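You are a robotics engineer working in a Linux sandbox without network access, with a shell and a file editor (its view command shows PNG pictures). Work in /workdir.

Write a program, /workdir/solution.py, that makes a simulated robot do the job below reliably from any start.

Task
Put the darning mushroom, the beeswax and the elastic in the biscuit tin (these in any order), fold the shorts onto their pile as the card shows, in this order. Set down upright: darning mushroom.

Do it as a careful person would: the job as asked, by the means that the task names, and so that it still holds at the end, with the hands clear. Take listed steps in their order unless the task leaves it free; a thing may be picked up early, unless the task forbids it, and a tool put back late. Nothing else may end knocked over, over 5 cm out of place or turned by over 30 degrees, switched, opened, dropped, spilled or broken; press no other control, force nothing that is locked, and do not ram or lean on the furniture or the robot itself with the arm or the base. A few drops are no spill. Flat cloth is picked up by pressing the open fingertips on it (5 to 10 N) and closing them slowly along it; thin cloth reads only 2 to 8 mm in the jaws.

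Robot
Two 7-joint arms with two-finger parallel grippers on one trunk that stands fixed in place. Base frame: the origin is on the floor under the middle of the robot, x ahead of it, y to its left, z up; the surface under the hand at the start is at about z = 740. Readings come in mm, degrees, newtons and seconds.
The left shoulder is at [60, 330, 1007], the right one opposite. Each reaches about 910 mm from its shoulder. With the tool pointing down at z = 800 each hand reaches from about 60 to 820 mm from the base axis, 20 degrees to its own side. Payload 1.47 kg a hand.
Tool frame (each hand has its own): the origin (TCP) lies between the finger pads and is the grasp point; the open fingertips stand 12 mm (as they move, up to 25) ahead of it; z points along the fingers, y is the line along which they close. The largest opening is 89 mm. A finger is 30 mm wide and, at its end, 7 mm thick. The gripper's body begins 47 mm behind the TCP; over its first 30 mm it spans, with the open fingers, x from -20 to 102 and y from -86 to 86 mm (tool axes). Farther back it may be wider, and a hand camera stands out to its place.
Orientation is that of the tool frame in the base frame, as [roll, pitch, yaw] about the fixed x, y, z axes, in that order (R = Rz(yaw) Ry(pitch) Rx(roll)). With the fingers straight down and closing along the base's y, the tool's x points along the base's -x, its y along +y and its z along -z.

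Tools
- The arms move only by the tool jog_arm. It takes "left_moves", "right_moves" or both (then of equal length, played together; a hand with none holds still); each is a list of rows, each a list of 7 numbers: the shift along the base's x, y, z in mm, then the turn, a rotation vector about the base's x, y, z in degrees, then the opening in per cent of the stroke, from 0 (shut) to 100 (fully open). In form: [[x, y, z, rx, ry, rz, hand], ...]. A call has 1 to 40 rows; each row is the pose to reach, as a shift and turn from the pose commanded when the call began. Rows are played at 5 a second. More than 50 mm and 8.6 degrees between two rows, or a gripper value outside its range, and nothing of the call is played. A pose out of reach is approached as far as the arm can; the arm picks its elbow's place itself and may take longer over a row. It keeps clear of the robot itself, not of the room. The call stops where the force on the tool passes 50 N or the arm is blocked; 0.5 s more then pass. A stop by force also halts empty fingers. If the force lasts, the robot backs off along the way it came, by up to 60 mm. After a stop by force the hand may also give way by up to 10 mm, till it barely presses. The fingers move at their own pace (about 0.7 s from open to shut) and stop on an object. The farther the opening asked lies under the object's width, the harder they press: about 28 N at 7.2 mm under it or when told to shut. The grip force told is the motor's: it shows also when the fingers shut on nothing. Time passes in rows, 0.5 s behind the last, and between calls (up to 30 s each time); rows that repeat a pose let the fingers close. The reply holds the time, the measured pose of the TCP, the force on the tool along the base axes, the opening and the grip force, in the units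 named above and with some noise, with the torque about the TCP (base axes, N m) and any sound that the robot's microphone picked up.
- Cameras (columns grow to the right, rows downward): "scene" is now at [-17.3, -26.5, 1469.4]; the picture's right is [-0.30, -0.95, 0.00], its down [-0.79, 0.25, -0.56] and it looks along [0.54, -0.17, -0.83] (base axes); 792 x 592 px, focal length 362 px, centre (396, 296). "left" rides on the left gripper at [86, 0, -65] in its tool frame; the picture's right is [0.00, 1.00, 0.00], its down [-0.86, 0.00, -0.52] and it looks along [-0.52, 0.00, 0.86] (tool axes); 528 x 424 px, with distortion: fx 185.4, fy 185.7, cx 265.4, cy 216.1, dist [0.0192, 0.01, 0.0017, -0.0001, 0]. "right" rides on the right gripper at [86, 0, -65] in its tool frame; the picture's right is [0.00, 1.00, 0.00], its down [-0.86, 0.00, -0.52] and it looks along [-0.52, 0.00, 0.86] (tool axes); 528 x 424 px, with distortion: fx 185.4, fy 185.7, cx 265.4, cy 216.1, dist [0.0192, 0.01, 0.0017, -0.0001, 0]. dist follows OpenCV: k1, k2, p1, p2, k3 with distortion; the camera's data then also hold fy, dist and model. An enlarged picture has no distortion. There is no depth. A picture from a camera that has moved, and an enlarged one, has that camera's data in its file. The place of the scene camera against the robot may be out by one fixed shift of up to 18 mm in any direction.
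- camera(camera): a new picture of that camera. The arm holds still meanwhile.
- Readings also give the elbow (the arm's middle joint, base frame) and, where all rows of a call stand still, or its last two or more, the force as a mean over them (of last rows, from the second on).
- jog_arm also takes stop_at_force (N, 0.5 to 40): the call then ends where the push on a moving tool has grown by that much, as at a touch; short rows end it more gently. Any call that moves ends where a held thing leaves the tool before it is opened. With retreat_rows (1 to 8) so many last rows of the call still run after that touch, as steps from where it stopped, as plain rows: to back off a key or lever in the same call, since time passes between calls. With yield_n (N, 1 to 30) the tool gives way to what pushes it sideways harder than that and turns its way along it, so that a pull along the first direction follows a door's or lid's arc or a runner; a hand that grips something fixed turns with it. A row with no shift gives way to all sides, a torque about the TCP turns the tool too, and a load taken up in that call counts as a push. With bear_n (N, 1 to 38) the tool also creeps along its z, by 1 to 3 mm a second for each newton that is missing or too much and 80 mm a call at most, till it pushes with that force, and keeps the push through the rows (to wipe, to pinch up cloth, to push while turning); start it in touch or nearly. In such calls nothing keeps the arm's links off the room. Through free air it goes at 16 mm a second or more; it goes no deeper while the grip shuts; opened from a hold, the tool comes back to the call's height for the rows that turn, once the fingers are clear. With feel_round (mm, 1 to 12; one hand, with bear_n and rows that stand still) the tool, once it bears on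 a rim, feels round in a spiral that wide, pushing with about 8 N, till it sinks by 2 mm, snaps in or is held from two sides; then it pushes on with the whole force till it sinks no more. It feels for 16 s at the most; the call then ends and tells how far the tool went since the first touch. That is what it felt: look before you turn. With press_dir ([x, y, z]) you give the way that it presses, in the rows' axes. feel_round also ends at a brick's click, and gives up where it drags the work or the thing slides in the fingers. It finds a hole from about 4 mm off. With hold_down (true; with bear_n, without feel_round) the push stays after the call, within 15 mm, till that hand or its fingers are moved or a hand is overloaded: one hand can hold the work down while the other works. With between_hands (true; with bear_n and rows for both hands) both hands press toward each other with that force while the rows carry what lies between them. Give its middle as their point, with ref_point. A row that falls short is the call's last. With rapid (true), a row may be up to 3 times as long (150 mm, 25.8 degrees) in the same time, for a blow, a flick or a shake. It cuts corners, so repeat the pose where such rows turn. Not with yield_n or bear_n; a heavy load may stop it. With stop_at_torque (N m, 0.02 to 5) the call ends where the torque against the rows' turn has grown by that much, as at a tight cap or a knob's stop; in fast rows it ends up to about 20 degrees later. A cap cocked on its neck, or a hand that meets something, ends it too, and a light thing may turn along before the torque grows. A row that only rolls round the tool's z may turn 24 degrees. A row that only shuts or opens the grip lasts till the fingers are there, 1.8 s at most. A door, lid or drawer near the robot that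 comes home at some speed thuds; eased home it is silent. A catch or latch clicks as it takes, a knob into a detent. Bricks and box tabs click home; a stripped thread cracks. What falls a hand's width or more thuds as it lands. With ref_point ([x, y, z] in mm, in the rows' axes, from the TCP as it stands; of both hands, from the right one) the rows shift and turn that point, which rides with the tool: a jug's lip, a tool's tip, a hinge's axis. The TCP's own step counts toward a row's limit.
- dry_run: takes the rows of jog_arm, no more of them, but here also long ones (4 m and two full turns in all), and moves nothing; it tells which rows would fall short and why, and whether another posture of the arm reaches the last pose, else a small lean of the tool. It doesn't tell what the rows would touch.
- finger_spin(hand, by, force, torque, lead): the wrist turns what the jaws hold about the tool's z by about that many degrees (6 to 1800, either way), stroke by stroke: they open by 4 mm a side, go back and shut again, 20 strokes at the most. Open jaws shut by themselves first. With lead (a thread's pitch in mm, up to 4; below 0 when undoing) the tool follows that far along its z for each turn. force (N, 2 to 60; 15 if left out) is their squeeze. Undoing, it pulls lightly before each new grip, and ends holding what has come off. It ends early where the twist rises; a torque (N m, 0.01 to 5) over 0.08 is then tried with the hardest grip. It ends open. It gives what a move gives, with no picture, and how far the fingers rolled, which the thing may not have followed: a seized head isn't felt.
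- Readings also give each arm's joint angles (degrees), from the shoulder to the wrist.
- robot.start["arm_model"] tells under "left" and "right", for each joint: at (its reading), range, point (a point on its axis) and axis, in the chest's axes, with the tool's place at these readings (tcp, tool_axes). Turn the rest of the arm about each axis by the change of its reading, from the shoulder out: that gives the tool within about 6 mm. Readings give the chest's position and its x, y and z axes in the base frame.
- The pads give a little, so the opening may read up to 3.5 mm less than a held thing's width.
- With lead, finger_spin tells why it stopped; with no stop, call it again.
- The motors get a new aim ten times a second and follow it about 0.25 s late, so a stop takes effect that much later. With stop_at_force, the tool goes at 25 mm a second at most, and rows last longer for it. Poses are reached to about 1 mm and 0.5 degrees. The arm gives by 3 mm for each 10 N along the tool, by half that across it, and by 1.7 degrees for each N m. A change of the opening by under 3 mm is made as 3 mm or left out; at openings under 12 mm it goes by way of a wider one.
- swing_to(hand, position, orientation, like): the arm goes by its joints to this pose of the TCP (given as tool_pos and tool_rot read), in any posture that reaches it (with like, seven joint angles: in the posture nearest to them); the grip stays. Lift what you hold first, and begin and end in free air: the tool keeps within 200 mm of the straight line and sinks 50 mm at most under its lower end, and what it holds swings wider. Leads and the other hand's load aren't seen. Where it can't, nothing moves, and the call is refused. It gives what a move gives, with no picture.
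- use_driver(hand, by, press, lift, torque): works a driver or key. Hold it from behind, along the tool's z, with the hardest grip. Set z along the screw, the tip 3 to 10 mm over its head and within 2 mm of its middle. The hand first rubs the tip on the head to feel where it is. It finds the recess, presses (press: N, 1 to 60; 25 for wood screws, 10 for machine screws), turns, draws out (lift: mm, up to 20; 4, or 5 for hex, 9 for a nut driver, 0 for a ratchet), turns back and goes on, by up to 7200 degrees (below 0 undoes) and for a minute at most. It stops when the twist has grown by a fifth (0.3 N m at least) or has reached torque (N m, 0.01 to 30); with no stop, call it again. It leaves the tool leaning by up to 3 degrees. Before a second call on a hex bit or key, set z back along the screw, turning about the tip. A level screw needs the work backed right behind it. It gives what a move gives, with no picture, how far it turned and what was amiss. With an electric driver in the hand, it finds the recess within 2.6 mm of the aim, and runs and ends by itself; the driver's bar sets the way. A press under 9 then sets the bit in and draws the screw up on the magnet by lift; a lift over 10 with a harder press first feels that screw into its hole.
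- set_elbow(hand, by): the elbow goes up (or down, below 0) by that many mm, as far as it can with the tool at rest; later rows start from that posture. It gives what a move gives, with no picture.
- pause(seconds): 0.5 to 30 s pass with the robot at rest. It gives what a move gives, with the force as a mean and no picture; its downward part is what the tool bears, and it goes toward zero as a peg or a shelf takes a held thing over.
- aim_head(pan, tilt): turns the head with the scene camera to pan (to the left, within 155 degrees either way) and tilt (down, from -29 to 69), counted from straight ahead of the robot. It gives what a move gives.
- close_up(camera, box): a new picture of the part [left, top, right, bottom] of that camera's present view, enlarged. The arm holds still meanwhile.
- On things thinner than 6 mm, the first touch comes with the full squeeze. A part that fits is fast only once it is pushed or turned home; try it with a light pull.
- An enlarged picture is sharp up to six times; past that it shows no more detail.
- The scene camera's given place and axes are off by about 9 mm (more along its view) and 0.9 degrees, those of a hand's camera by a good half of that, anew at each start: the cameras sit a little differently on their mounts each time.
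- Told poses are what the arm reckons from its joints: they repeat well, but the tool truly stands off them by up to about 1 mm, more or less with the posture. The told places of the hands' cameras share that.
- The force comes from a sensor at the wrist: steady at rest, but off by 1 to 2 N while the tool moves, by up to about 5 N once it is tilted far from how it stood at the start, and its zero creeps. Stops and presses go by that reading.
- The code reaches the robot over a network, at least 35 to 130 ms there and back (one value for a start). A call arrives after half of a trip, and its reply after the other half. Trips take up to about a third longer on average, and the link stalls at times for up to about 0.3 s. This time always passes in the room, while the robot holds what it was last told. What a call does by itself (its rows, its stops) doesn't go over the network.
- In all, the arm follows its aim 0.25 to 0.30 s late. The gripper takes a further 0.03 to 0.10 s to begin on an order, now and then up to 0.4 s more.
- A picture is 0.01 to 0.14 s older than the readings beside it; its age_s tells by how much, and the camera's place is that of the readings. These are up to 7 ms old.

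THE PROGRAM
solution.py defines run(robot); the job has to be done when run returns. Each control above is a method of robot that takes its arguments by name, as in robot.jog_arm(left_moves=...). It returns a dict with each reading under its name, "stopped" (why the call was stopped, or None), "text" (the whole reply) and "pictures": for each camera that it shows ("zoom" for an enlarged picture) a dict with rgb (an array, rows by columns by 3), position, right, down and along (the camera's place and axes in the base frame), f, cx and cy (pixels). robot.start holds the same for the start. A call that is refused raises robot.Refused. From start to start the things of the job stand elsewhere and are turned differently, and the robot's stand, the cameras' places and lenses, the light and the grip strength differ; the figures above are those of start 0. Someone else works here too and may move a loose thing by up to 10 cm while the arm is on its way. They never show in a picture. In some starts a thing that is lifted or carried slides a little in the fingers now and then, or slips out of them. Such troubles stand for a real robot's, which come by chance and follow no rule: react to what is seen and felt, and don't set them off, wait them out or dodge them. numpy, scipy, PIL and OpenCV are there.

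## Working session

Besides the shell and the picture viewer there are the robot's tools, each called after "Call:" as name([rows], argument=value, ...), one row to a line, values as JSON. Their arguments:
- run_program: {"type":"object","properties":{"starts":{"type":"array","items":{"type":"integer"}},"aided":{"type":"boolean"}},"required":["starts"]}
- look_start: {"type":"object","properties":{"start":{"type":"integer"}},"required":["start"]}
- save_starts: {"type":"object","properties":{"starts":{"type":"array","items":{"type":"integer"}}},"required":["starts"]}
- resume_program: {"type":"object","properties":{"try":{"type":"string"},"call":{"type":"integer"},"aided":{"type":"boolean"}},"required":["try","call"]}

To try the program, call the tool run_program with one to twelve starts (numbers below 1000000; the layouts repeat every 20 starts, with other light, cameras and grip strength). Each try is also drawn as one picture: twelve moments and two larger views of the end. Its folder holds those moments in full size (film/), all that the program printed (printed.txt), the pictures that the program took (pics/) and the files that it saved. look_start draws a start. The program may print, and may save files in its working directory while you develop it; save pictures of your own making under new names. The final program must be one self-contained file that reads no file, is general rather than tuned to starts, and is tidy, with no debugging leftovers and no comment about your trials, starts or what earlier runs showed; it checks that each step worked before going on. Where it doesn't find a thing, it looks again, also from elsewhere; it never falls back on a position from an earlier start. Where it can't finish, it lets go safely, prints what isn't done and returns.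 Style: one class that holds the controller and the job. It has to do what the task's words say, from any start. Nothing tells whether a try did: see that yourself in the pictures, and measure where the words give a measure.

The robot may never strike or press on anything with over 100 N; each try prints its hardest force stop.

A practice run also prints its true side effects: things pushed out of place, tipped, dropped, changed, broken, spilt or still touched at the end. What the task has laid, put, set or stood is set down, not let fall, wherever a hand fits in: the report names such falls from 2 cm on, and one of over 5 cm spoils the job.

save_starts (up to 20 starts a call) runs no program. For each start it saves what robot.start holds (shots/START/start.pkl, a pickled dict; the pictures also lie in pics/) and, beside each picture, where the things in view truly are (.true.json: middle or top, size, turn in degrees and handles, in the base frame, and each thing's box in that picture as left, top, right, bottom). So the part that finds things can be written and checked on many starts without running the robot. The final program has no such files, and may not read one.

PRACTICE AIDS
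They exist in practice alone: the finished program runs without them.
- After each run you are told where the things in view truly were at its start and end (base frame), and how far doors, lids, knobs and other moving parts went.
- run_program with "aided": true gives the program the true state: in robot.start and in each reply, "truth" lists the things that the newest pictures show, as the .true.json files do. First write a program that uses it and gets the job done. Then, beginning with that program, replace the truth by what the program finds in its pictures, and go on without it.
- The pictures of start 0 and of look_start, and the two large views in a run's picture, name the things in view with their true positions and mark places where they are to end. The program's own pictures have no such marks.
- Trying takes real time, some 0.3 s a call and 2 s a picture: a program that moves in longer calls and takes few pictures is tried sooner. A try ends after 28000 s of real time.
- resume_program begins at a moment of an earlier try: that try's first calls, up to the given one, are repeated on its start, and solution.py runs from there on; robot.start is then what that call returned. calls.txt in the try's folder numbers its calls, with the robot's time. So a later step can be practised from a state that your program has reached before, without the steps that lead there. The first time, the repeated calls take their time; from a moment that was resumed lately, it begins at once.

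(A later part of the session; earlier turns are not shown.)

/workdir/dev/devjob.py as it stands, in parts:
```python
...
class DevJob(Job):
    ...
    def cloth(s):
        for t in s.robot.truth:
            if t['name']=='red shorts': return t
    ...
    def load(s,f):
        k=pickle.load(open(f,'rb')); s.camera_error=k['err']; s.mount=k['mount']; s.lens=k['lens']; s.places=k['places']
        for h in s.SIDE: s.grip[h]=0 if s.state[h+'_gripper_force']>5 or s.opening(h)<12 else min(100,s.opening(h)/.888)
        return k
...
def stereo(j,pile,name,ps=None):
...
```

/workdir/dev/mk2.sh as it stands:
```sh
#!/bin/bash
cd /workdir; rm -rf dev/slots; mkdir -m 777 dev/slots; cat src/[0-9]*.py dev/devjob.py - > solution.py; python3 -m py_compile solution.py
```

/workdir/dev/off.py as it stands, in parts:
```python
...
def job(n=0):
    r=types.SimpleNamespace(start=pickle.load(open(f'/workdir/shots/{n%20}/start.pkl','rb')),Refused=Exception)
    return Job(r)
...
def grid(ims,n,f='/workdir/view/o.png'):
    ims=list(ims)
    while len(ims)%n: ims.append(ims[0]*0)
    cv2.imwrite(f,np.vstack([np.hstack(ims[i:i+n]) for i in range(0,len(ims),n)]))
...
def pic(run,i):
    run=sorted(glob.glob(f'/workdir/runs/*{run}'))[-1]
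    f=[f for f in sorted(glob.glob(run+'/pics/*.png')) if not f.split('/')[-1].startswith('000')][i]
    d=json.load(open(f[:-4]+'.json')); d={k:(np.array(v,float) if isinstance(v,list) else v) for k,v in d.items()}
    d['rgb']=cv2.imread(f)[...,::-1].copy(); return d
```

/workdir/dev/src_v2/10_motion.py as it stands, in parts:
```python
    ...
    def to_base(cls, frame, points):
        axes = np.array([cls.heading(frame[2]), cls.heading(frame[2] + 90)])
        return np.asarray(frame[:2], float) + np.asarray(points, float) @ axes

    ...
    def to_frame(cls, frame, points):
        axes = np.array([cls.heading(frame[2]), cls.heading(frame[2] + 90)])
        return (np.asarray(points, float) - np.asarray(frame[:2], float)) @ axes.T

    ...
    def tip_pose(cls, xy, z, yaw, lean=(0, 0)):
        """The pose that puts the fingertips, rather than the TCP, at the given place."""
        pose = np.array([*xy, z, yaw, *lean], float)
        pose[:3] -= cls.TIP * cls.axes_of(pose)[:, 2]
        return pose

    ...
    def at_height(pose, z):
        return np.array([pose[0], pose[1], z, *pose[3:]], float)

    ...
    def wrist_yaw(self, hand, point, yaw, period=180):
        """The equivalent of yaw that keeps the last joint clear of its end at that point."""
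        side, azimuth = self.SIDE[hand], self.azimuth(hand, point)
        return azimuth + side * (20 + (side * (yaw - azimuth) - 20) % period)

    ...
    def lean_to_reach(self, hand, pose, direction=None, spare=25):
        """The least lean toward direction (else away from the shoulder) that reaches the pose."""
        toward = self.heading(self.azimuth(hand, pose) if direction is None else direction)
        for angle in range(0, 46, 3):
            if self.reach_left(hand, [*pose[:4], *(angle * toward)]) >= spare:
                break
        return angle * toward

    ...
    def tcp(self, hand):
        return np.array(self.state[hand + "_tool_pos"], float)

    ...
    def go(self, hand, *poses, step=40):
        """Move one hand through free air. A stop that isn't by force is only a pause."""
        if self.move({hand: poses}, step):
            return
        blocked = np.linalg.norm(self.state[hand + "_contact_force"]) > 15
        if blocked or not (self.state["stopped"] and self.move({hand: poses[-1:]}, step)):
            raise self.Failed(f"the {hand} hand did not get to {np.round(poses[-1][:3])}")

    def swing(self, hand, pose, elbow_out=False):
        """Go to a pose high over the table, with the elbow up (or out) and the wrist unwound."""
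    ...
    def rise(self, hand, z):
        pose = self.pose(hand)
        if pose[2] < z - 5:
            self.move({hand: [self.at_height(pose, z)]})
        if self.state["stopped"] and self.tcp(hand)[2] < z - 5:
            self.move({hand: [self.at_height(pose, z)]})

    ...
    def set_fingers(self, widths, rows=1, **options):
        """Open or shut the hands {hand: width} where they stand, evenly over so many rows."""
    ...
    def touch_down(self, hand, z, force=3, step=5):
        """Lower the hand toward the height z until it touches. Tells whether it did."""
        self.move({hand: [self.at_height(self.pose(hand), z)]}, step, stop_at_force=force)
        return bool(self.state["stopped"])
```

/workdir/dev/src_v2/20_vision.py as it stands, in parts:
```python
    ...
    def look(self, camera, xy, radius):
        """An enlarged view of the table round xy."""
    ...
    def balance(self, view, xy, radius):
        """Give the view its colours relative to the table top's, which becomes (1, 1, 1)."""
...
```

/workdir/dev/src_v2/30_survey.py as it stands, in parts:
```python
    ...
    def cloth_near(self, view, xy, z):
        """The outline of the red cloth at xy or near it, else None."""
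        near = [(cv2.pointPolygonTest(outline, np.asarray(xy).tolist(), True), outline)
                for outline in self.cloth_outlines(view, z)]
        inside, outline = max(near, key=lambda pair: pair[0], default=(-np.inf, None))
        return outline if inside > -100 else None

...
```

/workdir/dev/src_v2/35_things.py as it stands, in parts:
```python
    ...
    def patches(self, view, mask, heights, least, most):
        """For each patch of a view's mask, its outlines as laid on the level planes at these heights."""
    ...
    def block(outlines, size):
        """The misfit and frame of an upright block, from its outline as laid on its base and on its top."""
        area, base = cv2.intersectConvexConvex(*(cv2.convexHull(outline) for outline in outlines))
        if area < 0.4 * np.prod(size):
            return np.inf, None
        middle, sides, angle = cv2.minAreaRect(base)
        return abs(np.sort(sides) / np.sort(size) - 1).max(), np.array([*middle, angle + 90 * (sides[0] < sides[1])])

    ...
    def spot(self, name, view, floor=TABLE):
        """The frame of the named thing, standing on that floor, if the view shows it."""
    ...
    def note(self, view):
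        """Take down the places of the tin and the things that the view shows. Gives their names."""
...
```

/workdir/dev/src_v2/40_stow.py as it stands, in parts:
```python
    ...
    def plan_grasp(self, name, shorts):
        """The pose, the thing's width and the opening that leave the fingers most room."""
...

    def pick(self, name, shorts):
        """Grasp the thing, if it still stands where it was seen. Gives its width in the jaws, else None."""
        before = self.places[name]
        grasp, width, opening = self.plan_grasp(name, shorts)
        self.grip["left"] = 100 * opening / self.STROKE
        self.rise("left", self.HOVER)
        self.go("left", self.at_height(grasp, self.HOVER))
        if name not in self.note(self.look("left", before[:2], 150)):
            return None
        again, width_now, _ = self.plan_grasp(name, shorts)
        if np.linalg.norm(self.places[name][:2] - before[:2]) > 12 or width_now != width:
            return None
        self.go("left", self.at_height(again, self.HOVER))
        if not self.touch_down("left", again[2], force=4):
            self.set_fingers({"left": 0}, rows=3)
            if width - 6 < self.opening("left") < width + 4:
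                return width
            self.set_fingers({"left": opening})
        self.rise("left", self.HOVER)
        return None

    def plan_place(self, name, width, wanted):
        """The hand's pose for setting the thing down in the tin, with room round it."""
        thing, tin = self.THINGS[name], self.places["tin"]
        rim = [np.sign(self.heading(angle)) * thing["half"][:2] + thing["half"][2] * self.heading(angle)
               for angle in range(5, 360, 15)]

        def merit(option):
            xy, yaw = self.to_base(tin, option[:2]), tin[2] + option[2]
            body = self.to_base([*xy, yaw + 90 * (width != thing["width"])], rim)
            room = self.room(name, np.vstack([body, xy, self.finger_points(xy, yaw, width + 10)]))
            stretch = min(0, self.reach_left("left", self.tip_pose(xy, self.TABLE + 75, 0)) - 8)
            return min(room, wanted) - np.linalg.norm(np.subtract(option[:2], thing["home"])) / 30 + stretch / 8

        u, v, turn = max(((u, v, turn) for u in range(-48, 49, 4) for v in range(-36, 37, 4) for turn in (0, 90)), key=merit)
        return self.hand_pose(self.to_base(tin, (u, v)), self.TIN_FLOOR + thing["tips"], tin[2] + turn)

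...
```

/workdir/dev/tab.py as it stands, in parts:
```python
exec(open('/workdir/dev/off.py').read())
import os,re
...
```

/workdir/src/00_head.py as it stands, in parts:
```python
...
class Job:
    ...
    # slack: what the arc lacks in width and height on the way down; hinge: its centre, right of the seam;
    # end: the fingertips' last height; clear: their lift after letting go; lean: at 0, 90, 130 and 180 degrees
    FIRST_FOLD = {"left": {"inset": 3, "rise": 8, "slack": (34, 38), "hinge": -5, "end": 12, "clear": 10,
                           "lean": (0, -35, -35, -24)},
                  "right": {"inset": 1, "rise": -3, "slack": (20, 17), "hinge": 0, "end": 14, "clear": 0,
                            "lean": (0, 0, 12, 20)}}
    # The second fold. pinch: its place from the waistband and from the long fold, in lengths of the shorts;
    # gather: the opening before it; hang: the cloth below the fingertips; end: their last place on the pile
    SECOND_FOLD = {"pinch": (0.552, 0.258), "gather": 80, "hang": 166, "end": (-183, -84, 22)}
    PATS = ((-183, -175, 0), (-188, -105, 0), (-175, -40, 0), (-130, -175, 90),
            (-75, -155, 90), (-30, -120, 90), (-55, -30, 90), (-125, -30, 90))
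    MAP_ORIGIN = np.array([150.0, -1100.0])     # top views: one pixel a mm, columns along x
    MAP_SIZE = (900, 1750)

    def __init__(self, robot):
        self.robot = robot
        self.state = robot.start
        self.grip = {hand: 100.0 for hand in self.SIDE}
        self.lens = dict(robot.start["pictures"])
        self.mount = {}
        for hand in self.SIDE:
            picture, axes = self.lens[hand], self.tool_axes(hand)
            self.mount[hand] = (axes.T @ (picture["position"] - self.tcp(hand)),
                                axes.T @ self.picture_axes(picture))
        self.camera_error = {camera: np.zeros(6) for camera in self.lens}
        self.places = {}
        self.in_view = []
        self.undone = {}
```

View /workdir/view/o.png

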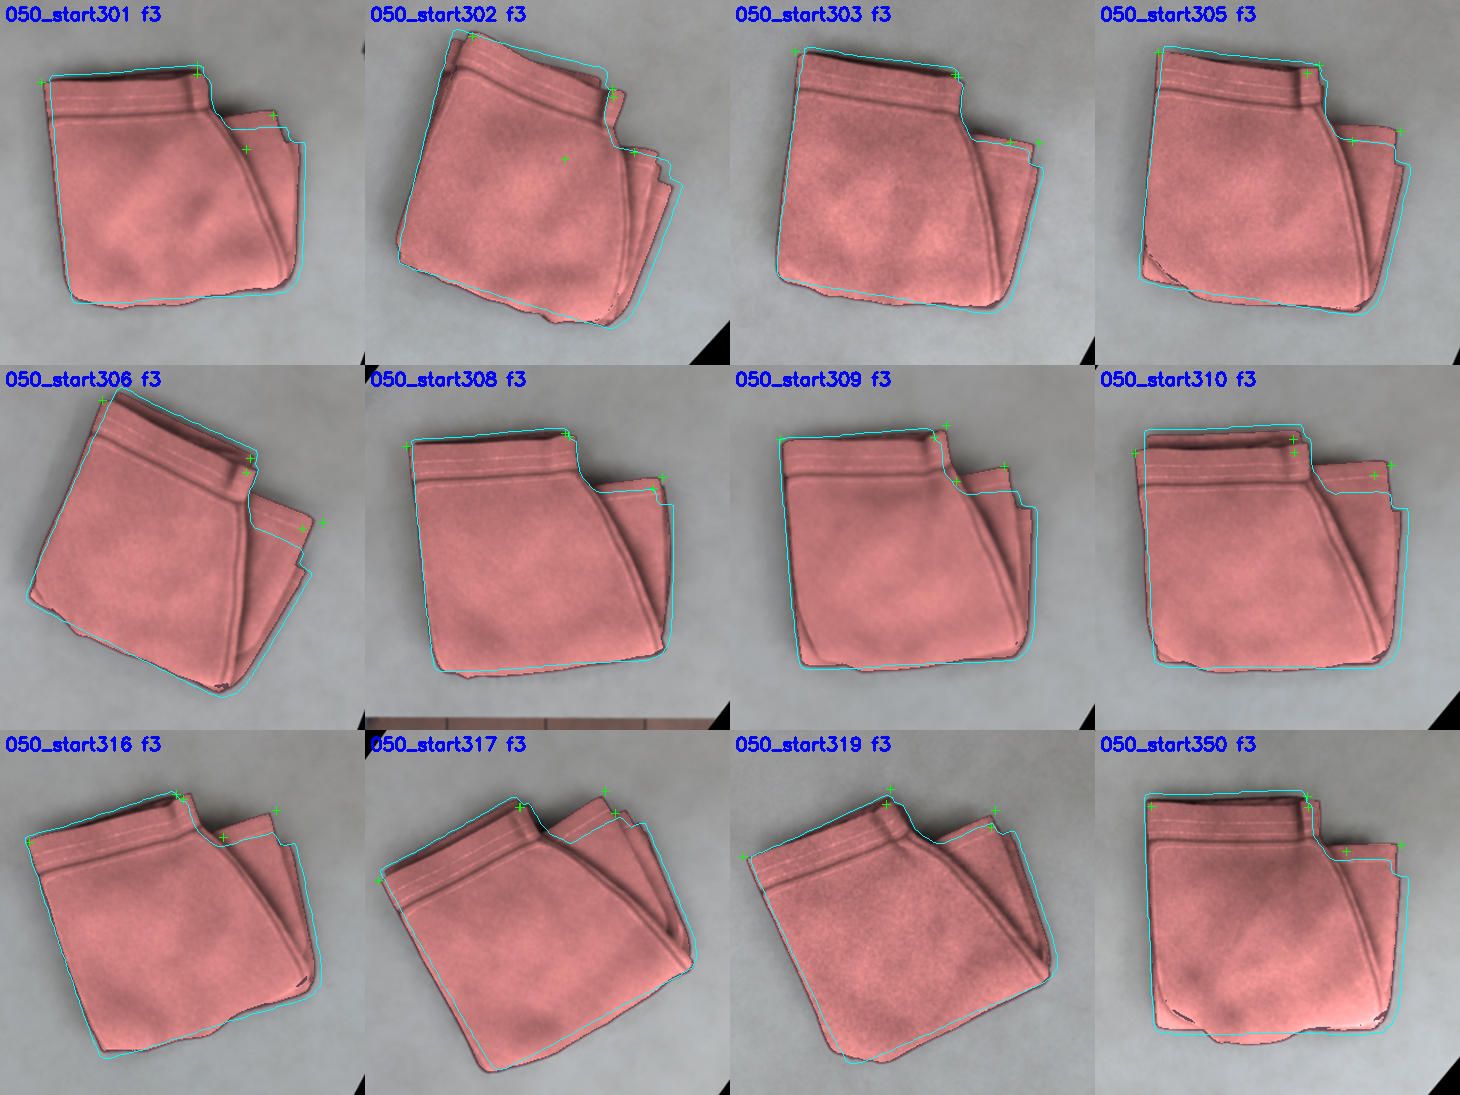

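```bash
cd /workdir && sed -n 8,45p runs/050_start319/log.txt | cut -c1-230; ls runs/050_start319/pics | head -60 | tr '\n' ' '
```

```text
14 swing_to 21.2 {} r [309.3, -600.0, 1010.4] F[-0.5, -0.4, -0.1] o88.7 g0.1 [-30, -21, -14, 130, -5, 70, -147] e[0, -309, 1298] 
16 swing_to 25.2 {} l [668.2, 272.7, 925.8] F[0.2, -0.1, 0.0] o88.7 g0.0 [-17, 47, 36, 61, -16, 89, -139] e[300, 375, 1176] 
18 swing_to 26.6 {} l [579.0, 146.8, 924.4] F[0.1, 0.0, 0.2] o88.7 g0.0 [0, 30, 21, 83, -2, 81, -146] e[250, 311, 1235] 
20 jog_arm 30.9 {} l [540.7, 136.8, 840.0] F[0.3, 0.2, 0.1] o38.0 g0.1 [18, 18, 3, 115, -1, 46, -22] e[194, 282, 1268] 
21 picked beeswax None
22 jog_arm 32.3 {} l [540.7, 137.7, 910.4] F[0.1, -0.1, 0.4] o38.0 g0.0 [17, 12, 4, 111, -1, 56, -23] e[167, 292, 1282] 
23 jog_arm 33.7 {} l [540.6, 137.8, 910.0] F[0.2, 0.0, 0.2] o88.7 g0.1 [17, 12, 4, 111, -1, 56, -23] e[166, 291, 1281] 
24 swing_to 36.9 {} l [579.1, 144.0, 923.9] F[0.2, -0.1, 0.2] o88.7 g0.0 [0, 30, 21, 83, -1, 81, -146] e[250, 308, 1233] 
26 jog_arm 41.1 {} l [541.1, 137.5, 840.9] F[0.4, 0.4, 0.1] o37.6 g0.1 [18, 18, 3, 115, -1, 46, -23] e[193, 282, 1269] 
27 picked beeswax None
28 jog_arm 43.1 {} l [541.1, 137.4, 908.4] F[0.3, 0.3, 0.0] o37.6 g0.1 [18, 12, 3, 111, 0, 56, -23] e[168, 291, 1282] 
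29 jog_arm 45.3 {} l [541.0, 137.5, 909.4] F[0.1, 0.2, 0.0] o88.7 g0.1 [18, 12, 3, 111, 0, 56, -23] e[167, 291, 1281] 
30 swing_to 48.5 {} l [579.9, 143.8, 924.1] F[0.1, 0.0, 0.3] o88.7 g0.0 [0, 31, 20, 82, -1, 81, -146] e[253, 309, 1233] 
32 jog_arm 52.8 {} l [540.2, 138.6, 839.7] F[0.4, 0.2, 0.1] o38.0 g0.1 [18, 18, 3, 115, -1, 46, -23] e[192, 281, 1269] 
33 picked beeswax None
34 jog_arm 54.2 {} l [540.8, 137.6, 910.6] F[0.4, 0.1, 0.3] o38.0 g0.1 [18, 12, 3, 111, -1, 56, -23] e[167, 291, 1282] 
35 jog_arm 55.6 {} l [540.7, 137.6, 910.3] F[0.2, 0.2, 0.2] o88.3 g0.0 [18, 12, 3, 111, -1, 56, -23] e[167, 289, 1282] 
36 swing_to 58.8 {} l [578.9, 143.7, 924.5] F[0.3, 0.2, 0.3] o88.3 g0.1 [1, 30, 20, 83, -1, 81, -146] e[251, 308, 1234] 
38 jog_arm 63.1 {} l [541.7, 137.8, 839.9] F[-0.1, -0.2, 0.1] o38.4 g0.1 [19, 18, 2, 115, -1, 46, -23] e[193, 281, 1269] 
40 jog_arm 64.1 {} l [541.9, 135.9, 840.2] F[0.4, 0.3, 0.4] o38.4 g0.1 [19, 18, 2, 115, -1, 46, -23] e[194, 281, 1268] 
41 jog_arm 67.8 {'stop_at_force': 4} l [542.1, 136.0, 767.0] F[0.1, 0.0, 0.1] o38.4 g0.0 [19, 26, 2, 117, -1, 36, -22] e[228, 269, 1245] 
42 jog_arm 69.6 {} l [542.1, 136.0, 767.3] F[0.0, 0.0, 0.2] o27.9 g27.3 [19, 26, 2, 117, -1, 36, -22] e[228, 269, 1245] 
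42 picked beeswax 28
43 jog_arm 71.0 {} l [542.0, 135.7, 816.1] F[0.2, 0.0, 0.0] o27.9 g26.6 [18, 21, 3, 116, -1, 42, -22] e[205, 277, 1262] 
44 jog_arm 73.9 {} l [674.9, 287.5, 814.1] F[0.2, 0.2, -0.1] o27.9 g27.4 [-1, 37, 7, 90, -5, 52, -82] e[279, 330, 1207] 
46 jog_arm 76.0 {'stop_at_force': 3} l [674.2, 287.6, 786.2] F[0.1, 0.0, -0.1] o27.9 g26.3 [-1, 40, 6, 91, -6, 48, -81] e[288, 330, 1198] 
47 jog_arm 79.2 {'stop_at_force': 2.5} l [674.3, 287.1, 771.4] F[0.3, 0.3, 0.4] o27.9 g26.7 [-1, 41, 6, 91, -6, 47, -81] e[294, 330, 1191] stopped in row 13 (left hand): the force on the tool changed by as much as was asked; the 
48 jog_arm 80.6 {} l [674.3, 287.1, 771.4] F[0.3, 0.1, 0.1] o40.1 g0.1 [-1, 41, 6, 91, -6, 47, -82] e[294, 330, 1191] 
49 jog_arm 81.7 {} l [673.9, 287.9, 839.4] F[0.0, 0.2, -0.1] o40.1 g0.2 [-2, 35, 7, 89, -5, 55, -82] e[272, 331, 1216] 
50 jog_arm 82.8 {} l [674.4, 287.5, 910.8] F[0.2, 0.6, 0.1] o88.7 g0.1 [-2, 31, 8, 84, -4, 64, -83] e[256, 331, 1231] 
51 swing_to 84.8 {} l [691.7, 308.6, 928.4] F[0.3, 0.2, 0.2] o88.7 g0.1 [-17, 49, 32, 55, -14, 89, -140] e[308, 379, 1164] 
53 swing_to 87.2 {} l [450.4, 150.9, 924.5] F[0.3, 0.4, 0.2] o88.7 g0.1 [10, 5, 10, 115, 6, 72, -154] e[138, 306, 1293] 
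55 jog_arm 89.8 {} l [413.1, 146.9, 839.9] F[0.0, 0.2, 0.2] o67.6 g0.0 [14, -1, 12, 142, 1, 39, -81] e[98, 308, 1300] 
57 jog_arm 90.9 {} l [412.0, 146.2, 839.9] F[0.0, 0.5, -0.2] o67.6 g0.0 [14, -1, 12, 142, 0, 39, -79] e[98, 308, 1300] 
58 jog_arm 94.6 {'stop_at_force': 4} l [412.4, 145.8, 768.9] F[0.2, 0.2, 0.1] o67.6 g0.0 [15, 9, 12, 144, -4, 26, -76] e[153, 294, 1287] 
59 jog_arm 96.4 {} l [412.4, 145.8, 769.1] F[0.3, 0.3, 0.1] o43.1 g27.9 [15, 9, 12, 144, -4, 26, -76] e[153, 294, 1287] 
59 picked elastic 44
60 jog_arm 97.9 {} l [412.2, 146.3, 816.5] F[0.1, 0.1, -0.3] o43.1 g27.7 [14, 1, 13, 142, 0, 35, -79] e[115, 302, 1298] 
000_left.json 000_left.png 000_right.json 000_right.png 000_scene.json 000_scene.png 003_zoom.json 003_zoom.png 004_zoom.json 004_zoom.png 007_zoom.json 007_zoom.png 009_zoom.json 009_zoom.png 013_zoom.json 013_zoom.png 015_zoom.json 015_zoom.png 018_zoom.json 018_zoom.png 020_zoom.json 020_zoom.png 023_zoom.json 023_zoom.png 025_zoom.json 025_zoom.png 030_zoom.json 030_zoom.png 033_zoom.json 033_zoom.png 038_zoom.json 038_zoom.png 040_zoom.json 040_zoom.png 045_zoom.json 045_zoom.png 048_zoom.json 048_zoom.png 055_zoom.json 055_zoom.png 064_zoom.json 064_zoom.png 067_zoom.json 067_zoom.png 069_zoom.json 069_zoom.png 078_zoom.json 078_zoom.png 087_zoom.json 087_zoom.png 089_zoom.json 089_zoom.png 091_zoom.json 091_zoom.png 099_zoom.json 099_zoom.png 107_zoom.json 107_zoom.png 111_zoom.json 111_zoom.png 
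```

```bash
cd /workdir && cat > dev/t2.py <<'E'
exec(open('/workdir/dev/off.py').read())
j=job(319); k=pickle.load(open('/workdir/runs/050_start319/f0.pkl','rb')); j.camera_error=k['err']
ims=[]
for i in (7,8,9,10,11,12,13,14):
    v=pic('050_start319',i); v['camera']='left'; xy=np.array([542.,137.]); j.balance(v,xy,200 if i%2 else 150)
    red, green, blue = np.moveaxis(v["colour"] + 0.02, -1, 0)
    yellow = (green > 1.55 * blue) & (red < 1.5 * green) & (red > 0.2)
    P=[j.block(o,(40,28)) for o in j.patches(v,yellow,(741,759),200,9000)]
    print(i,v['position'],j.spot('beeswax',v),P)
    im=v['rgb'][...,::-1].copy(); cv2.drawContours(im,cv2.findContours(yellow.astype('u1'),0,1)[0],-1,(255,0,0),1)
    ims.append(cv2.resize(im,(480,400)))
grid(ims[:4],2)
E
python3 dev/t2.py
```

```text
7 [ 608.5  242.7 1009.7] [542.4 137.7 134.4] [(np.float64(0.100799560546875), array([542.4, 137.7, 134.4]))]
8 [ 515.8  131.5 1010. ] [541.  137.9 134. ] [(np.float64(0.052811826978411025), array([541. , 137.9, 134. ]))]
9 [601.4  75.  904.2] [542.4 135.5 134.5] [(np.float64(0.12453470230102537), array([542.4, 135.5, 134.5]))]
10 [ 515.8  129.3 1009.4] [540.8 137.6 133.8] [(np.float64(0.05661201477050781), array([540.8, 137.6, 133.8]))]
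11 [601.6  75.7 905.6] [542.8 135.4 134.4] [(np.float64(0.12949228286743164), array([542.8, 135.4, 134.4]))]
12 [ 517.   129.1 1009.9] [541.  137.8 134.1] [(np.float64(0.06176567077636719), array([541. , 137.8, 134.1]))]
13 [601.1  76.  904.1] [542.5 135.2 134.6] [(np.float64(0.11534051895141606), array([542.5, 135.2, 134.6]))]
14 [ 515.6  129.3 1010. ] [540.9 137.9 133.8] [(np.float64(0.0649748529706683), array([540.9, 137.9, 133.8]))]
```

View /workdir/view/o.png

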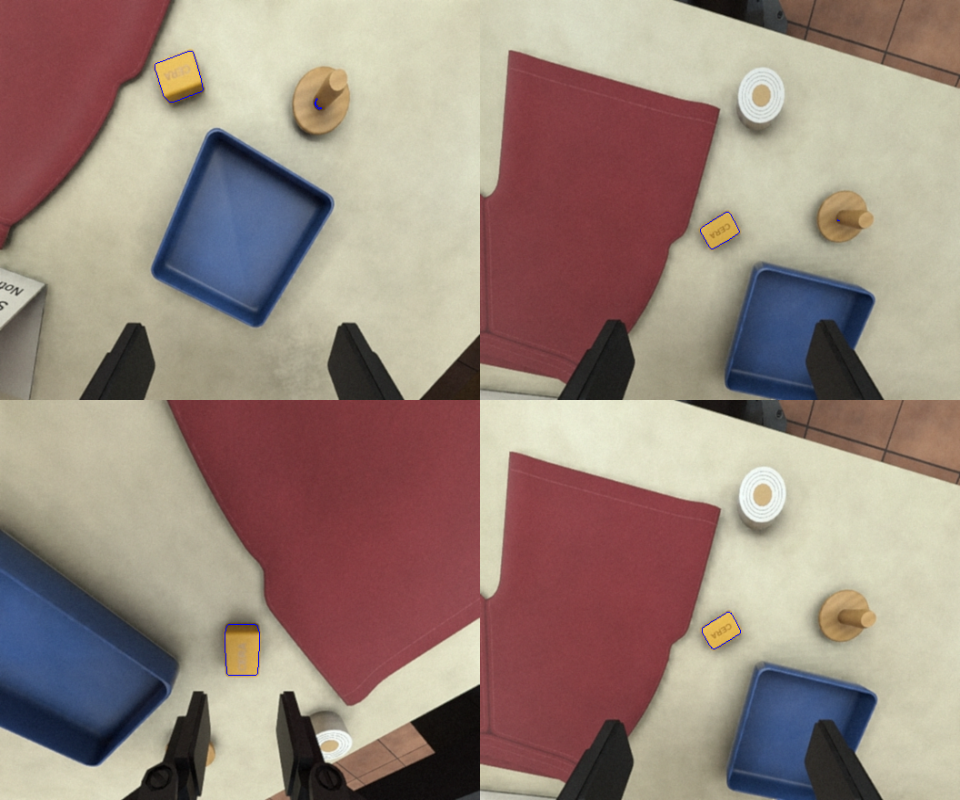

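```bash
cd /workdir && cat > dev/t3.py <<'E'
exec(open('/workdir/dev/off.py').read())
j=job(319); k=pickle.load(open('/workdir/runs/050_start319/f0.pkl','rb')); j.camera_error=k['err']
v=pic('050_start319',1); v['camera']='scene'; j.balance(v,np.array([609.,-130]),360); sh=j.cloth_near(v,[609.,-130],744)
for i in (7,8,9,10,11,12,13,14,15):
    v=pic('050_start319',i); v['camera']='left'; xy=np.array([542.,137.]); j.balance(v,xy,200 if i%2==0 else 150)
    print(i,j.note(v),j.plan_grasp('beeswax',sh))
E
python3 dev/t3.py
```

```text
7 ['tin', 'beeswax', 'darning mushroom'] (array([542.4, 137.7, 768. , 134.4,   0. ,  -0. ]), 28, 38)
8 ['tin', 'beeswax', 'elastic', 'darning mushroom'] (array([541. , 137.9, 768. , 134. ,   0. ,  -0. ]), 28, 38)
9 ['beeswax'] (array([542.4, 135.5, 768. ,  44.5,   0. ,  -0. ]), 40, 64)
10 ['tin', 'beeswax', 'elastic', 'darning mushroom'] (array([540.8, 137.6, 768. , 133.8,   0. ,  -0. ]), 28, 38)
11 ['beeswax'] (array([542.8, 135.4, 768. ,  44.4,   0. ,  -0. ]), 40, 64)
12 ['tin', 'beeswax', 'elastic', 'darning mushroom'] (array([541. , 137.8, 768. , 134.1,   0. ,  -0. ]), 28, 38)
13 ['beeswax'] (array([542.5, 135.2, 768. ,  44.6,   0. ,  -0. ]), 40, 64)
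14 ['tin', 'beeswax', 'elastic', 'darning mushroom'] (array([540.9, 137.9, 768. , 133.8,   0. ,  -0. ]), 28, 38)
15 ['beeswax'] (array([542.3, 135.6, 768. , 134.3,   0. ,  -0. ]), 28, 38)
```

```bash
cd /workdir && python3 - <<'E'
p='src/40_stow.py'; s=open(p).read()
old=s[s.index("    def pick(self"):s.index("    def plan_place")]
new='''    def hover(self, name, shorts):
        """Bring the open hand over the thing. Gives the plan of the grasp."""
        grasp, width, opening = self.plan_grasp(name, shorts)
        self.grip["left"] = 100 * opening / self.STROKE
        self.rise("left", self.HOVER)
        self.go("left", self.at_height(grasp, self.HOVER))
        return grasp, width, opening

    def pick(self, name, shorts):
        """Grasp the thing, if it still stands where it was seen. Gives its width in the jaws, else None."""
        before = self.places[name][:2]
        self.hover(name, shorts)
        if name not in self.note(self.look("left", before, 150)) or np.linalg.norm(self.places[name][:2] - before) > 12:
            return None
        grasp, width, opening = self.hover(name, shorts)
        if not self.touch_down("left", grasp[2], force=4):
            self.set_fingers({"left": 0}, rows=3)
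            if width - 6 < self.opening("left") < width + 4:
                return width
            self.set_fingers({"left": opening})
        self.rise("left", self.HOVER)
        return None

'''
s=s.replace(old,new); open(p,'w').write(s)
p='src/00_head.py'; s=open(p).read()
s=s.replace('"pinch": (0.552, 0.258), "gather": 80, "hang": 166, "end": (-183, -84, 22)','"pinch": (0.56, 0.258), "gather": 80, "hang": 165, "end": (-183, -87, 22)'); open(p,'w').write(s)
E
ls runs/050_start350/film; cat dev/mm.py; grep -n "stop_at_force': 3" runs/050_start350/log.txt | tail -8 | cut -c1-150
```

```text
00_0s.png
01_20s.png
02_38s.png
03_56s.png
04_75s.png
05_94s.png
06_105s.png
07_126s.png
08_155s.png
09_185s.png
10_218s.png
11_251s.png
import sys,glob,cv2,numpy as np
# mm.py cols scale run:idx ...
a=sys.argv[1:]; cols=int(a[0]); sc=float(a[1]); W,H=int(792*sc),int(592*sc); ims=[]
for x in a[2:]:
    r,ii=x.split(':'); run=glob.glob(f'/workdir/runs/*{r}')[-1]
    fs=[f for f in sorted(glob.glob(run+'/pics/*.png')) if not f.split('/')[-1].startswith('000')]
    for i in ii.split(','):
        f=fs[int(i)]; im=cv2.resize(cv2.imread(f),(W,H),interpolation=cv2.INTER_AREA); cv2.putText(im,r+' '+i+' '+f.split('/')[-1][:3],(5,18),0,.55,(0,255,255),2); ims.append(im)
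while len(ims)%cols: ims.append(np.zeros_like(ims[0]))
cv2.imwrite('/workdir/view/m.png',np.vstack([np.hstack(ims[i:i+cols]) for i in range(0,len(ims),cols)]))
92:113 jog_arm 203.8 {'stop_at_force': 3} r [551.6, -786.7, 806.2] F[0.0, 0.0, 1.2] o40.1 g0.2 [-43, 50, 0, 69, 0, 60, -45] e[249, -507, 1153] stopped
95:116 jog_arm 208.9 {'stop_at_force': 3} r [544.9, -719.0, 809.6] F[-0.1, -0.3, 2.0] o40.1 g0.1 [-39, 39, 0, 88, 0, 52, -40] e[235, -471, 1201] stopp
98:119 jog_arm 213.7 {'stop_at_force': 3} r [553.4, -651.5, 813.7] F[0.8, -0.5, 1.8] o40.3 g0.7 [-34, 32, 1, 98, -1, 49, -34] e[228, -441, 1225] stopp
101:122 jog_arm 220.5 {'stop_at_force': 3} r [602.3, -782.8, 806.9] F[-0.1, 0.2, 1.9] o40.3 g0.1 [-48, 54, 14, 64, -14, 56, -125] e[247, -523, 1135] s
104:125 jog_arm 224.9 {'stop_at_force': 3} r [655.1, -759.9, 811.1] F[0.0, -0.4, 2.3] o40.1 g0.0 [-44, 55, 14, 63, -15, 50, -121] e[263, -511, 1129] s
107:128 jog_arm 230.2 {'stop_at_force': 3} r [696.5, -723.4, 808.0] F[0.3, -0.2, 1.7] o40.1 g0.1 [-40, 57, 14, 61, -16, 47, -116] e[279, -497, 1120] s
110:131 jog_arm 235.7 {'stop_at_force': 3} r [673.7, -637.2, 801.9] F[-0.1, -0.2, 2.4] o40.3 g0.1 [-35, 55, 15, 61, -14, 64, -112] e[288, -474, 1130] 
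113:134 jog_arm 241.9 {'stop_at_force': 3} r [605.0, -639.7, 803.1] F[0.9, -0.5, 1.9] o40.1 g0.1 [-41, 41, 15, 86, -13, 53, -114] e[242, -475, 1192] s
```

View /workdir/runs/050_start350/film.png

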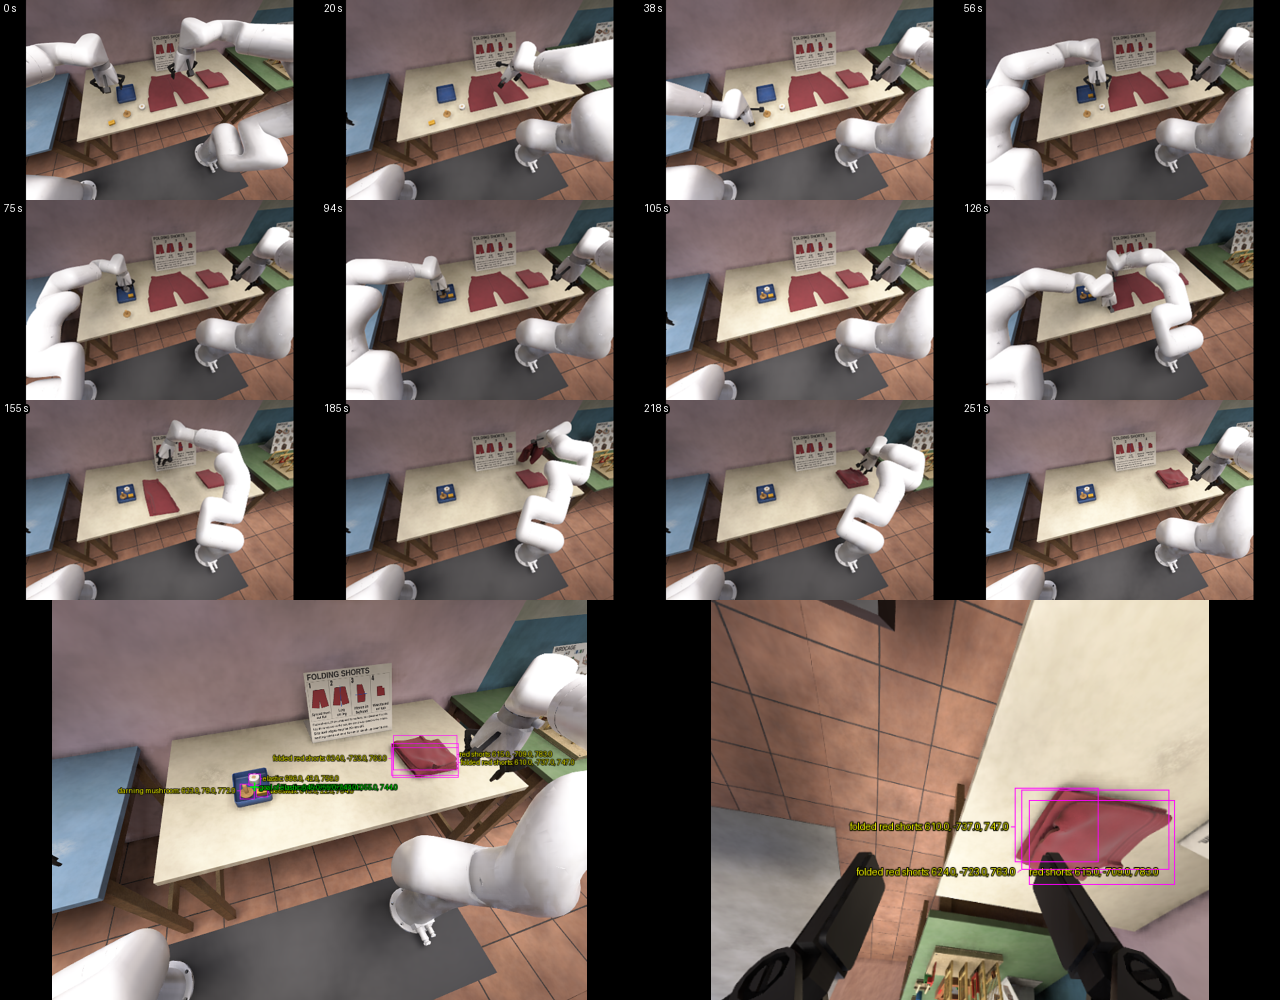

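```bash
cd /workdir && ls view pics | head -50; ls runs | head -8; ls runs/001*/pics | head -30
```

```text
pics:

view:
all.png
m.png
o.png
s0.png
s1.png
s2.png
s3.png
s4.png
002_start0
003_start1
004_start13
005_start13
006_start13
007_start13
008_start13
008_start17ls: cannot access 'runs/001*/pics': No such file or directory
```

```bash
cd /workdir && ls runs/002_start0 runs/002_start0/pics runs/003_start1/pics; python3 - <<'E'
import glob,cv2,numpy as np
fs=sorted(glob.glob('/workdir/runs/002_start0/pics/*zoom.png'))[:4]
print(fs)
ims=[cv2.resize(cv2.imread(f),(700,524)) for f in fs]
while len(ims)%2: ims.append(ims[0]*0)
cv2.imwrite('/workdir/view/m.png',np.vstack([np.hstack(ims[i:i+2]) for i in range(0,len(ims),2)]))
E
```

```text
runs/002_start0:
calls.txt
film
film.png
pics
printed.txt
solution.py

runs/002_start0/pics:
000_left.json
000_left.png
000_right.json
000_right.png
000_scene.json
000_scene.png
002_scene.json
002_scene.png
003_zoom.json
003_zoom.png
004_zoom.json
004_zoom.png
005_zoom.json
005_zoom.png
006_zoom.json
006_zoom.png
008_right.json
008_right.png
009_zoom.json
009_zoom.png

runs/003_start1/pics:
000_left.json
000_left.png
000_right.json
000_right.png
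000_scene.json
000_scene.png
005_zoom.json
005_zoom.png
008_zoom.json
008_zoom.png
009_right.json
009_right.png
011_zoom.json
011_zoom.png
013_zoom.json
013_zoom.png
016_zoom.json
016_zoom.png
018_zoom.json
018_zoom.png
023_zoom.json
023_zoom.png
['/workdir/runs/002_start0/pics/003_zoom.png', '/workdir/runs/002_start0/pics/004_zoom.png', '/workdir/runs/002_start0/pics/005_zoom.png', '/workdir/runs/002_start0/pics/006_zoom.png']
```

View /workdir/view/m.png

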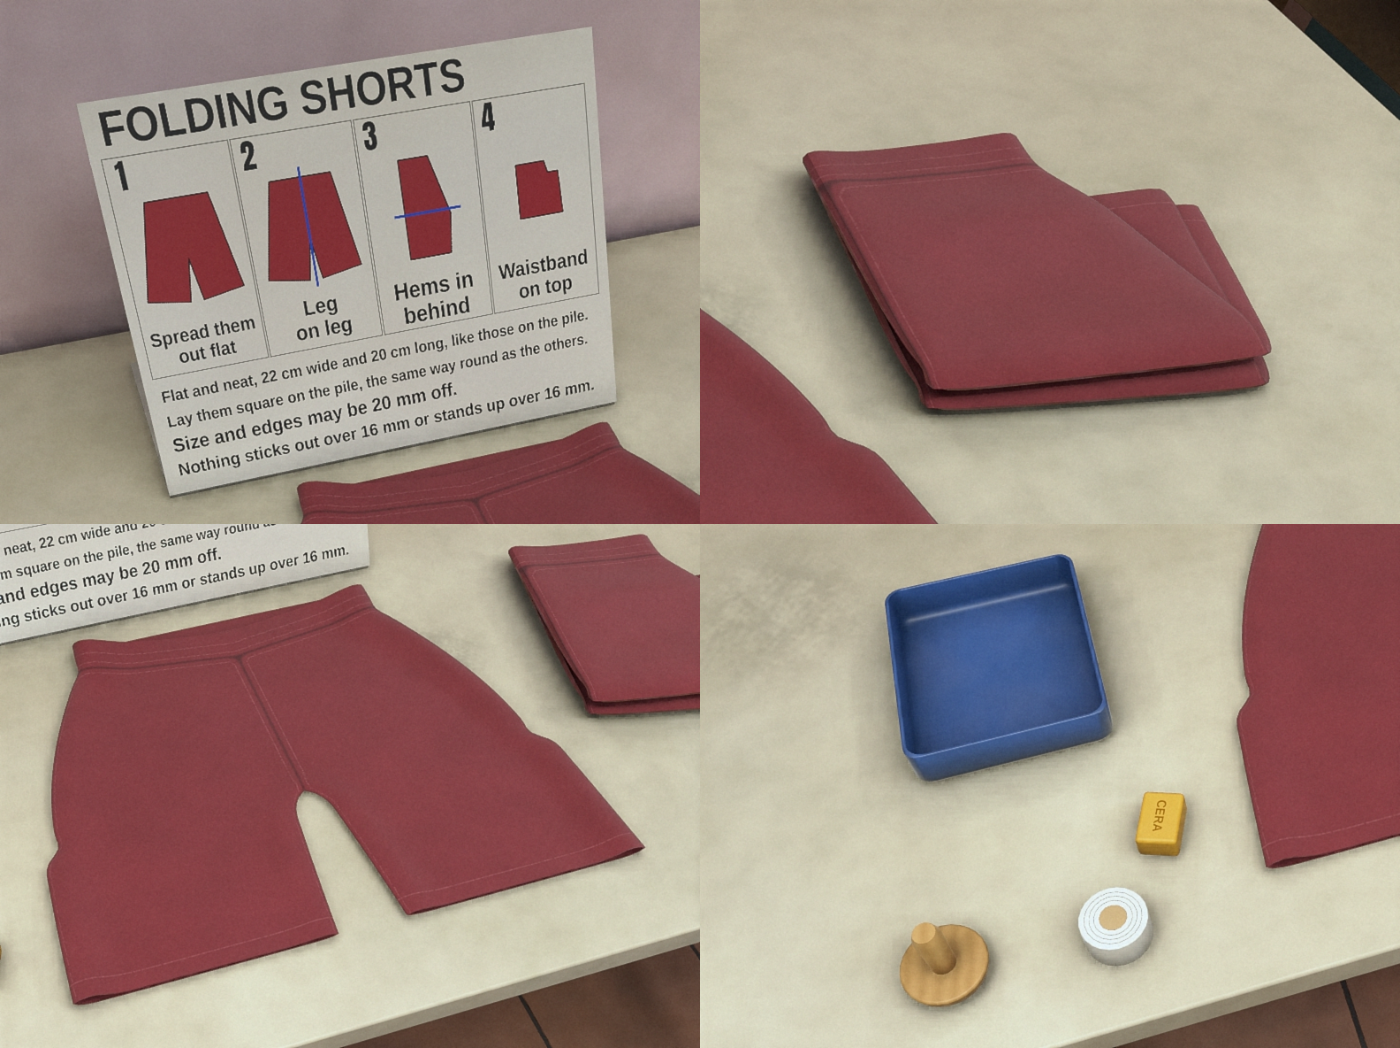

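```bash
cd /workdir && ls dev; grep -l "st.pkl\|'st'" dev/*.py; cat dev/st.py 2>/dev/null | head -60; tail -8 runs/050_start350/calls.txt | cut -c1-150
```

```text
devjob.py
f1.py
hs.py
lean.py
lib.py
mk.sh
mk2.sh
mm.py
mont.py
off.py
old_50.py
old_55.py
old_55s.py
ortho.py
ov.py
pick.py
r_all.py
r_f1.py
r_f2.py
r_l1.py
r_p2.py
r_p3.py
r_sv.py
slots
src_v1
src_v2
t1.py
t2.py
t3.py
t_c.py
t_cal.py
t_el.py
t_tin.py
t_tin2.py
tab.py
v12.sh
vf.py
dev/devjob.py
133 239.1 s jog_arm
134 241.9 s jog_arm
135 243.5 s jog_arm
136 244.7 s jog_arm
137 246.1 s jog_arm
138 247.3 s swing_to
139 247.4 s close_up
140 250.7 s swing_to
```

```bash
cd /workdir && cat dev/hs.py; cat dev/r_p3.py
```

```text
exec(open('/workdir/dev/off.py').read())
import os,time
def sweep(j,V,pile,zs=np.arange(736,830,2.),z0=785):
    U,W=np.meshgrid(np.arange(35,-245,-.5),np.arange(30,-250,-.5),indexing='ij'); xy=j.to_base(pile,np.stack([U,W],-1)); S=[]
    G=[np.log(np.asarray(v['rgb'],'f4').sum(2)+10) for v in V]; G=[cv2.GaussianBlur(g,(0,0),.9)-cv2.GaussianBlur(g,(0,0),5) for g in G]
    G=[g/np.sqrt(cv2.GaussianBlur(g*g,(0,0),6)+1e-6) for g in G]
    for z in zs:
        I=[cv2.remap(g,j.project(v,np.dstack([xy,np.full(U.shape,z)])).astype('f4'),None,cv2.INTER_LINEAR) for g,v in zip(G,V)]
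        S.append(cv2.GaussianBlur(I[0]*I[1]+I[0]*I[2]+I[1]*I[2],(0,0),7)/3)
    S=np.array(S); Z=zs[S.argmax(0)]
    rgb=cv2.remap(np.asarray(V[0]['rgb']),j.project(V[0],np.dstack([xy,cv2.medianBlur(Z.astype('f4'),5)*0+z0])).astype('f4'),None,cv2.INTER_LINEAR)
    return Z,S.max(0),rgb
if __name__=='__main__':
  top=[];bot=[]
  for r in sys.argv[1].split(','):
    if r=='-': r=os.path.basename(sorted(glob.glob('/workdir/runs/*'))[-1])[:3]
    for f in sorted(glob.glob(f'/workdir/runs/{r}_*/{sys.argv[2]}.pkl')):
        k=pickle.load(open(f,'rb')); j=job(); j.camera_error=k['err']; dz=31*(k["c"][1]>-400); Z,S,rgb=sweep(j,k["views"],k["pile"],z0=785-dz)
        im=cv2.applyColorMap(np.clip((Z-765+dz)*255/56,0,255).astype('u1'),cv2.COLORMAP_TURBO); im[S<.12]=0
        g=rgb[...,0].astype('f4'); g=np.clip((g/np.median(g[200:400,100:350]))**2*140,0,255); red=rgb[...,0]>1.3*rgb[...,1]; g=np.where(red[...,None],g[...,None]*[.7,.7,1.1],60).clip(0,255).astype('u1')
        z=(Z+dz)[(S>.15)&(Z+dz>779)&(Z+dz<825)&cv2.erode((red*1).astype("u1"),np.ones((25,25))).astype(bool)]; tag=f.split('/')[-2][4:]+' '+f.split('/')[-1][:-4]
        if len(z): print(tag,'pct10,50,90,99',np.percentile(z,[10,50,90,99]),'q',np.median(S).round(2))
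        for a,L in((g,top),(im,bot)):
            cv2.polylines(a,[np.array([(2*(30-v),2*(35-u)) for u,v in k['ps'][::4]]).astype('i4')],True,(255,255,255),1)
            T=[t for t in k['truth'] if t['name']=='red shorts']
            for p in (T[0]['own_corners']+[T[0]['neck']] if T else []):
                u,v=j.to_frame(k['pile'],p[:2]); cv2.drawMarker(a,(int(2*(30-v)),int(2*(35-u))),(0,255,0),cv2.MARKER_CROSS,13,2)
            a=cv2.resize(a,(290,290),interpolation=cv2.INTER_AREA); cv2.putText(a,tag,(5,14),0,.5,(0,255,255),1); L.append(a)
  grid(top+bot,len(top))
def S(a): return str(np.round(a).astype(int).tolist()).replace(' ','')
def pts(j,fr): t=j.cloth(); return np.array([[*j.to_frame(fr,p[:2]),p[2]] for p in t['own_corners']+[t['neck']]])
def main(j):
    k=j.load(SRC+'/f1.pkl'); c=k['corner']; p=j.pose('right')
    for w,a in SCAN:
        P=pts(j,c); u0=P[2:4,0].mean()
        xy=j.to_base(c,[u0-a,-92]); pose=j.tip_pose(xy,748,p[3]); fr=np.array([*xy,c[2]])
        j.grip['right']=100*w/j.STROKE
        j.move({'right':[j.at_height(pose,pose[2]+a_) for a_ in (25,12)]}); j.touch_down('right',pose[2]-15); A=pts(j,fr)
        j.set_fingers({'right':0},rows=8,bear_n=8,press_dir=[0,0,-1])
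        print(w,a,'before',S(A[:,0]),'op',j.opening('right'),'drawn',S((pts(j,fr)-A)[:,0]),'top',j.cloth()['top_z'])
        j.set_fingers({'right':w},rows=8,bear_n=8,press_dir=[0,0,-1]); j.rise('right',800)
```

```bash
cd /workdir && for d in runs/050_*; do echo $d $(grep "stop_at_force': 3" $d/log.txt | tail -8 | head -1 | cut -d' ' -f1); done
cat > dev/r_pat.py <<'E'
def S(a): return str(np.round(a).astype(int).tolist()).replace(' ','')
def pts(j,fr): t=j.cloth(); return np.array([[*j.to_frame(fr,p[:2]),p[2]] for p in t['own_corners']+[t['neck']]])
def which(j,pat='050'):
    import glob
    C=lambda T:np.array([t for t in T if t['name']=='red shorts'][0]['own_corners'])
    return min(glob.glob(f'/workdir/runs/{pat}_*'),key=lambda s:abs(C(pickle.load(open(f'{s}/f3.pkl','rb'))['truth'])-C(j.robot.truth)).sum())
def pat(j,pile,u,v,turn,grip=45,force=3,first=False):
    j.grip['right']=grip; xy=j.to_base(pile,[u,v])
    pose=j.tip_pose(xy,818,j.wrist_yaw('right',xy,pile[2]+turn)); pose=j.tip_pose(xy,818,pose[3],j.lean_to_reach('right',pose))
    if first: j.swing('right',j.at_height(pose,pose[2]+60))
    j.go('right',pose); j.touch_down('right',pose[2]-55,force); z=j.tcp('right')[2]-pose[2]+818; j.rise('right',pose[2]); print(f"{z:.0f}>{j.cloth()['top_z']:.0f}",end=' ')
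E
(cat dev/r_pat.py; cat <<'E'
def main(j):
    k=j.load(which(j)+'/f3.pkl'); pile,ps=k['pile'],k['ps']; print(j.cloth()['top_z'],end=' ')
    stereo(j,pile,'st0',ps)
    for i,p in enumerate(j.PATS): pat(j,pile,*p,first=i==0)
    stereo(j,pile,'st1',ps); print(S(pts(j,pile)))
E
) | dev/mk2.sh
```

```text
runs/050_start301 112
runs/050_start302 112
runs/050_start303 112
runs/050_start305 112
runs/050_start306 112
runs/050_start308 113
runs/050_start309 118
runs/050_start310 111
runs/050_start316 113
runs/050_start317 112
runs/050_start319 131
runs/050_start350 113
```

Call:
resume_program(try="050_start350", call=110, aided=true)

```text
start 350: the program ran to its end; ended at 256 s after 41 calls; force stops 0; side effects: none; picture: runs/051_start350/film.png
truly, at the start (base frame, mm): darning mushroom middle [455.0, 72.0, 768.0], turned 166.0 degrees; biscuit tin top [645.0, 55.0, 744.0], turned -90.0 degrees; beeswax middle [415.0, 178.0, 750.0], turned -81.0 degrees; elastic middle [482.0, -42.0, 753.0], turned -82.0 degrees; red shorts middle [609.0, -330.0, 743.0], its own corners (two of the hem, then the upper outer ends) [[428.0, -90.0, 748.0], [428.0, -570.0, 748.0], [792.0, -478.0, 748.0], [791.0, -186.0, 752.0]], the middle of its top edge [792.0, -330.0, 742.0], 100% lying open; biscuit tin middle [645.0, 55.0, 757.0], turned -90.0 degrees
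truly, at the end (base frame, mm): darning mushroom middle [623.0, 79.0, 772.0], turned 129.0 degrees; biscuit tin top [645.0, 55.0, 744.0], turned -90.0 degrees; beeswax middle [613.0, 22.0, 754.0], turned -90.0 degrees; elastic middle [686.0, 42.0, 756.0], turned -135.0 degrees; red shorts middle [615.0, -709.0, 783.0], its own corners (two of the hem, then the upper outer ends) [[681.0, -779.0, 772.0], [686.0, -827.0, 770.0], [729.0, -744.0, 774.0], [720.0, -745.0, 794.0]], the middle of its top edge [719.0, -607.0, 785.0], 30% lying open; folded red shorts middle [624.0, -723.0, 763.0], turned -88.0 degrees; folded red shorts middle [610.0, -737.0, 747.0], turned -91.0 degrees
813.0 783>812 786>808 790>806 784>805 789>806 786>806 780>806 781>809 [[-53,-173,772],[-50,-221,770],[-4,-140,774],[-13,-141,794],[-8,-3,785]]
```

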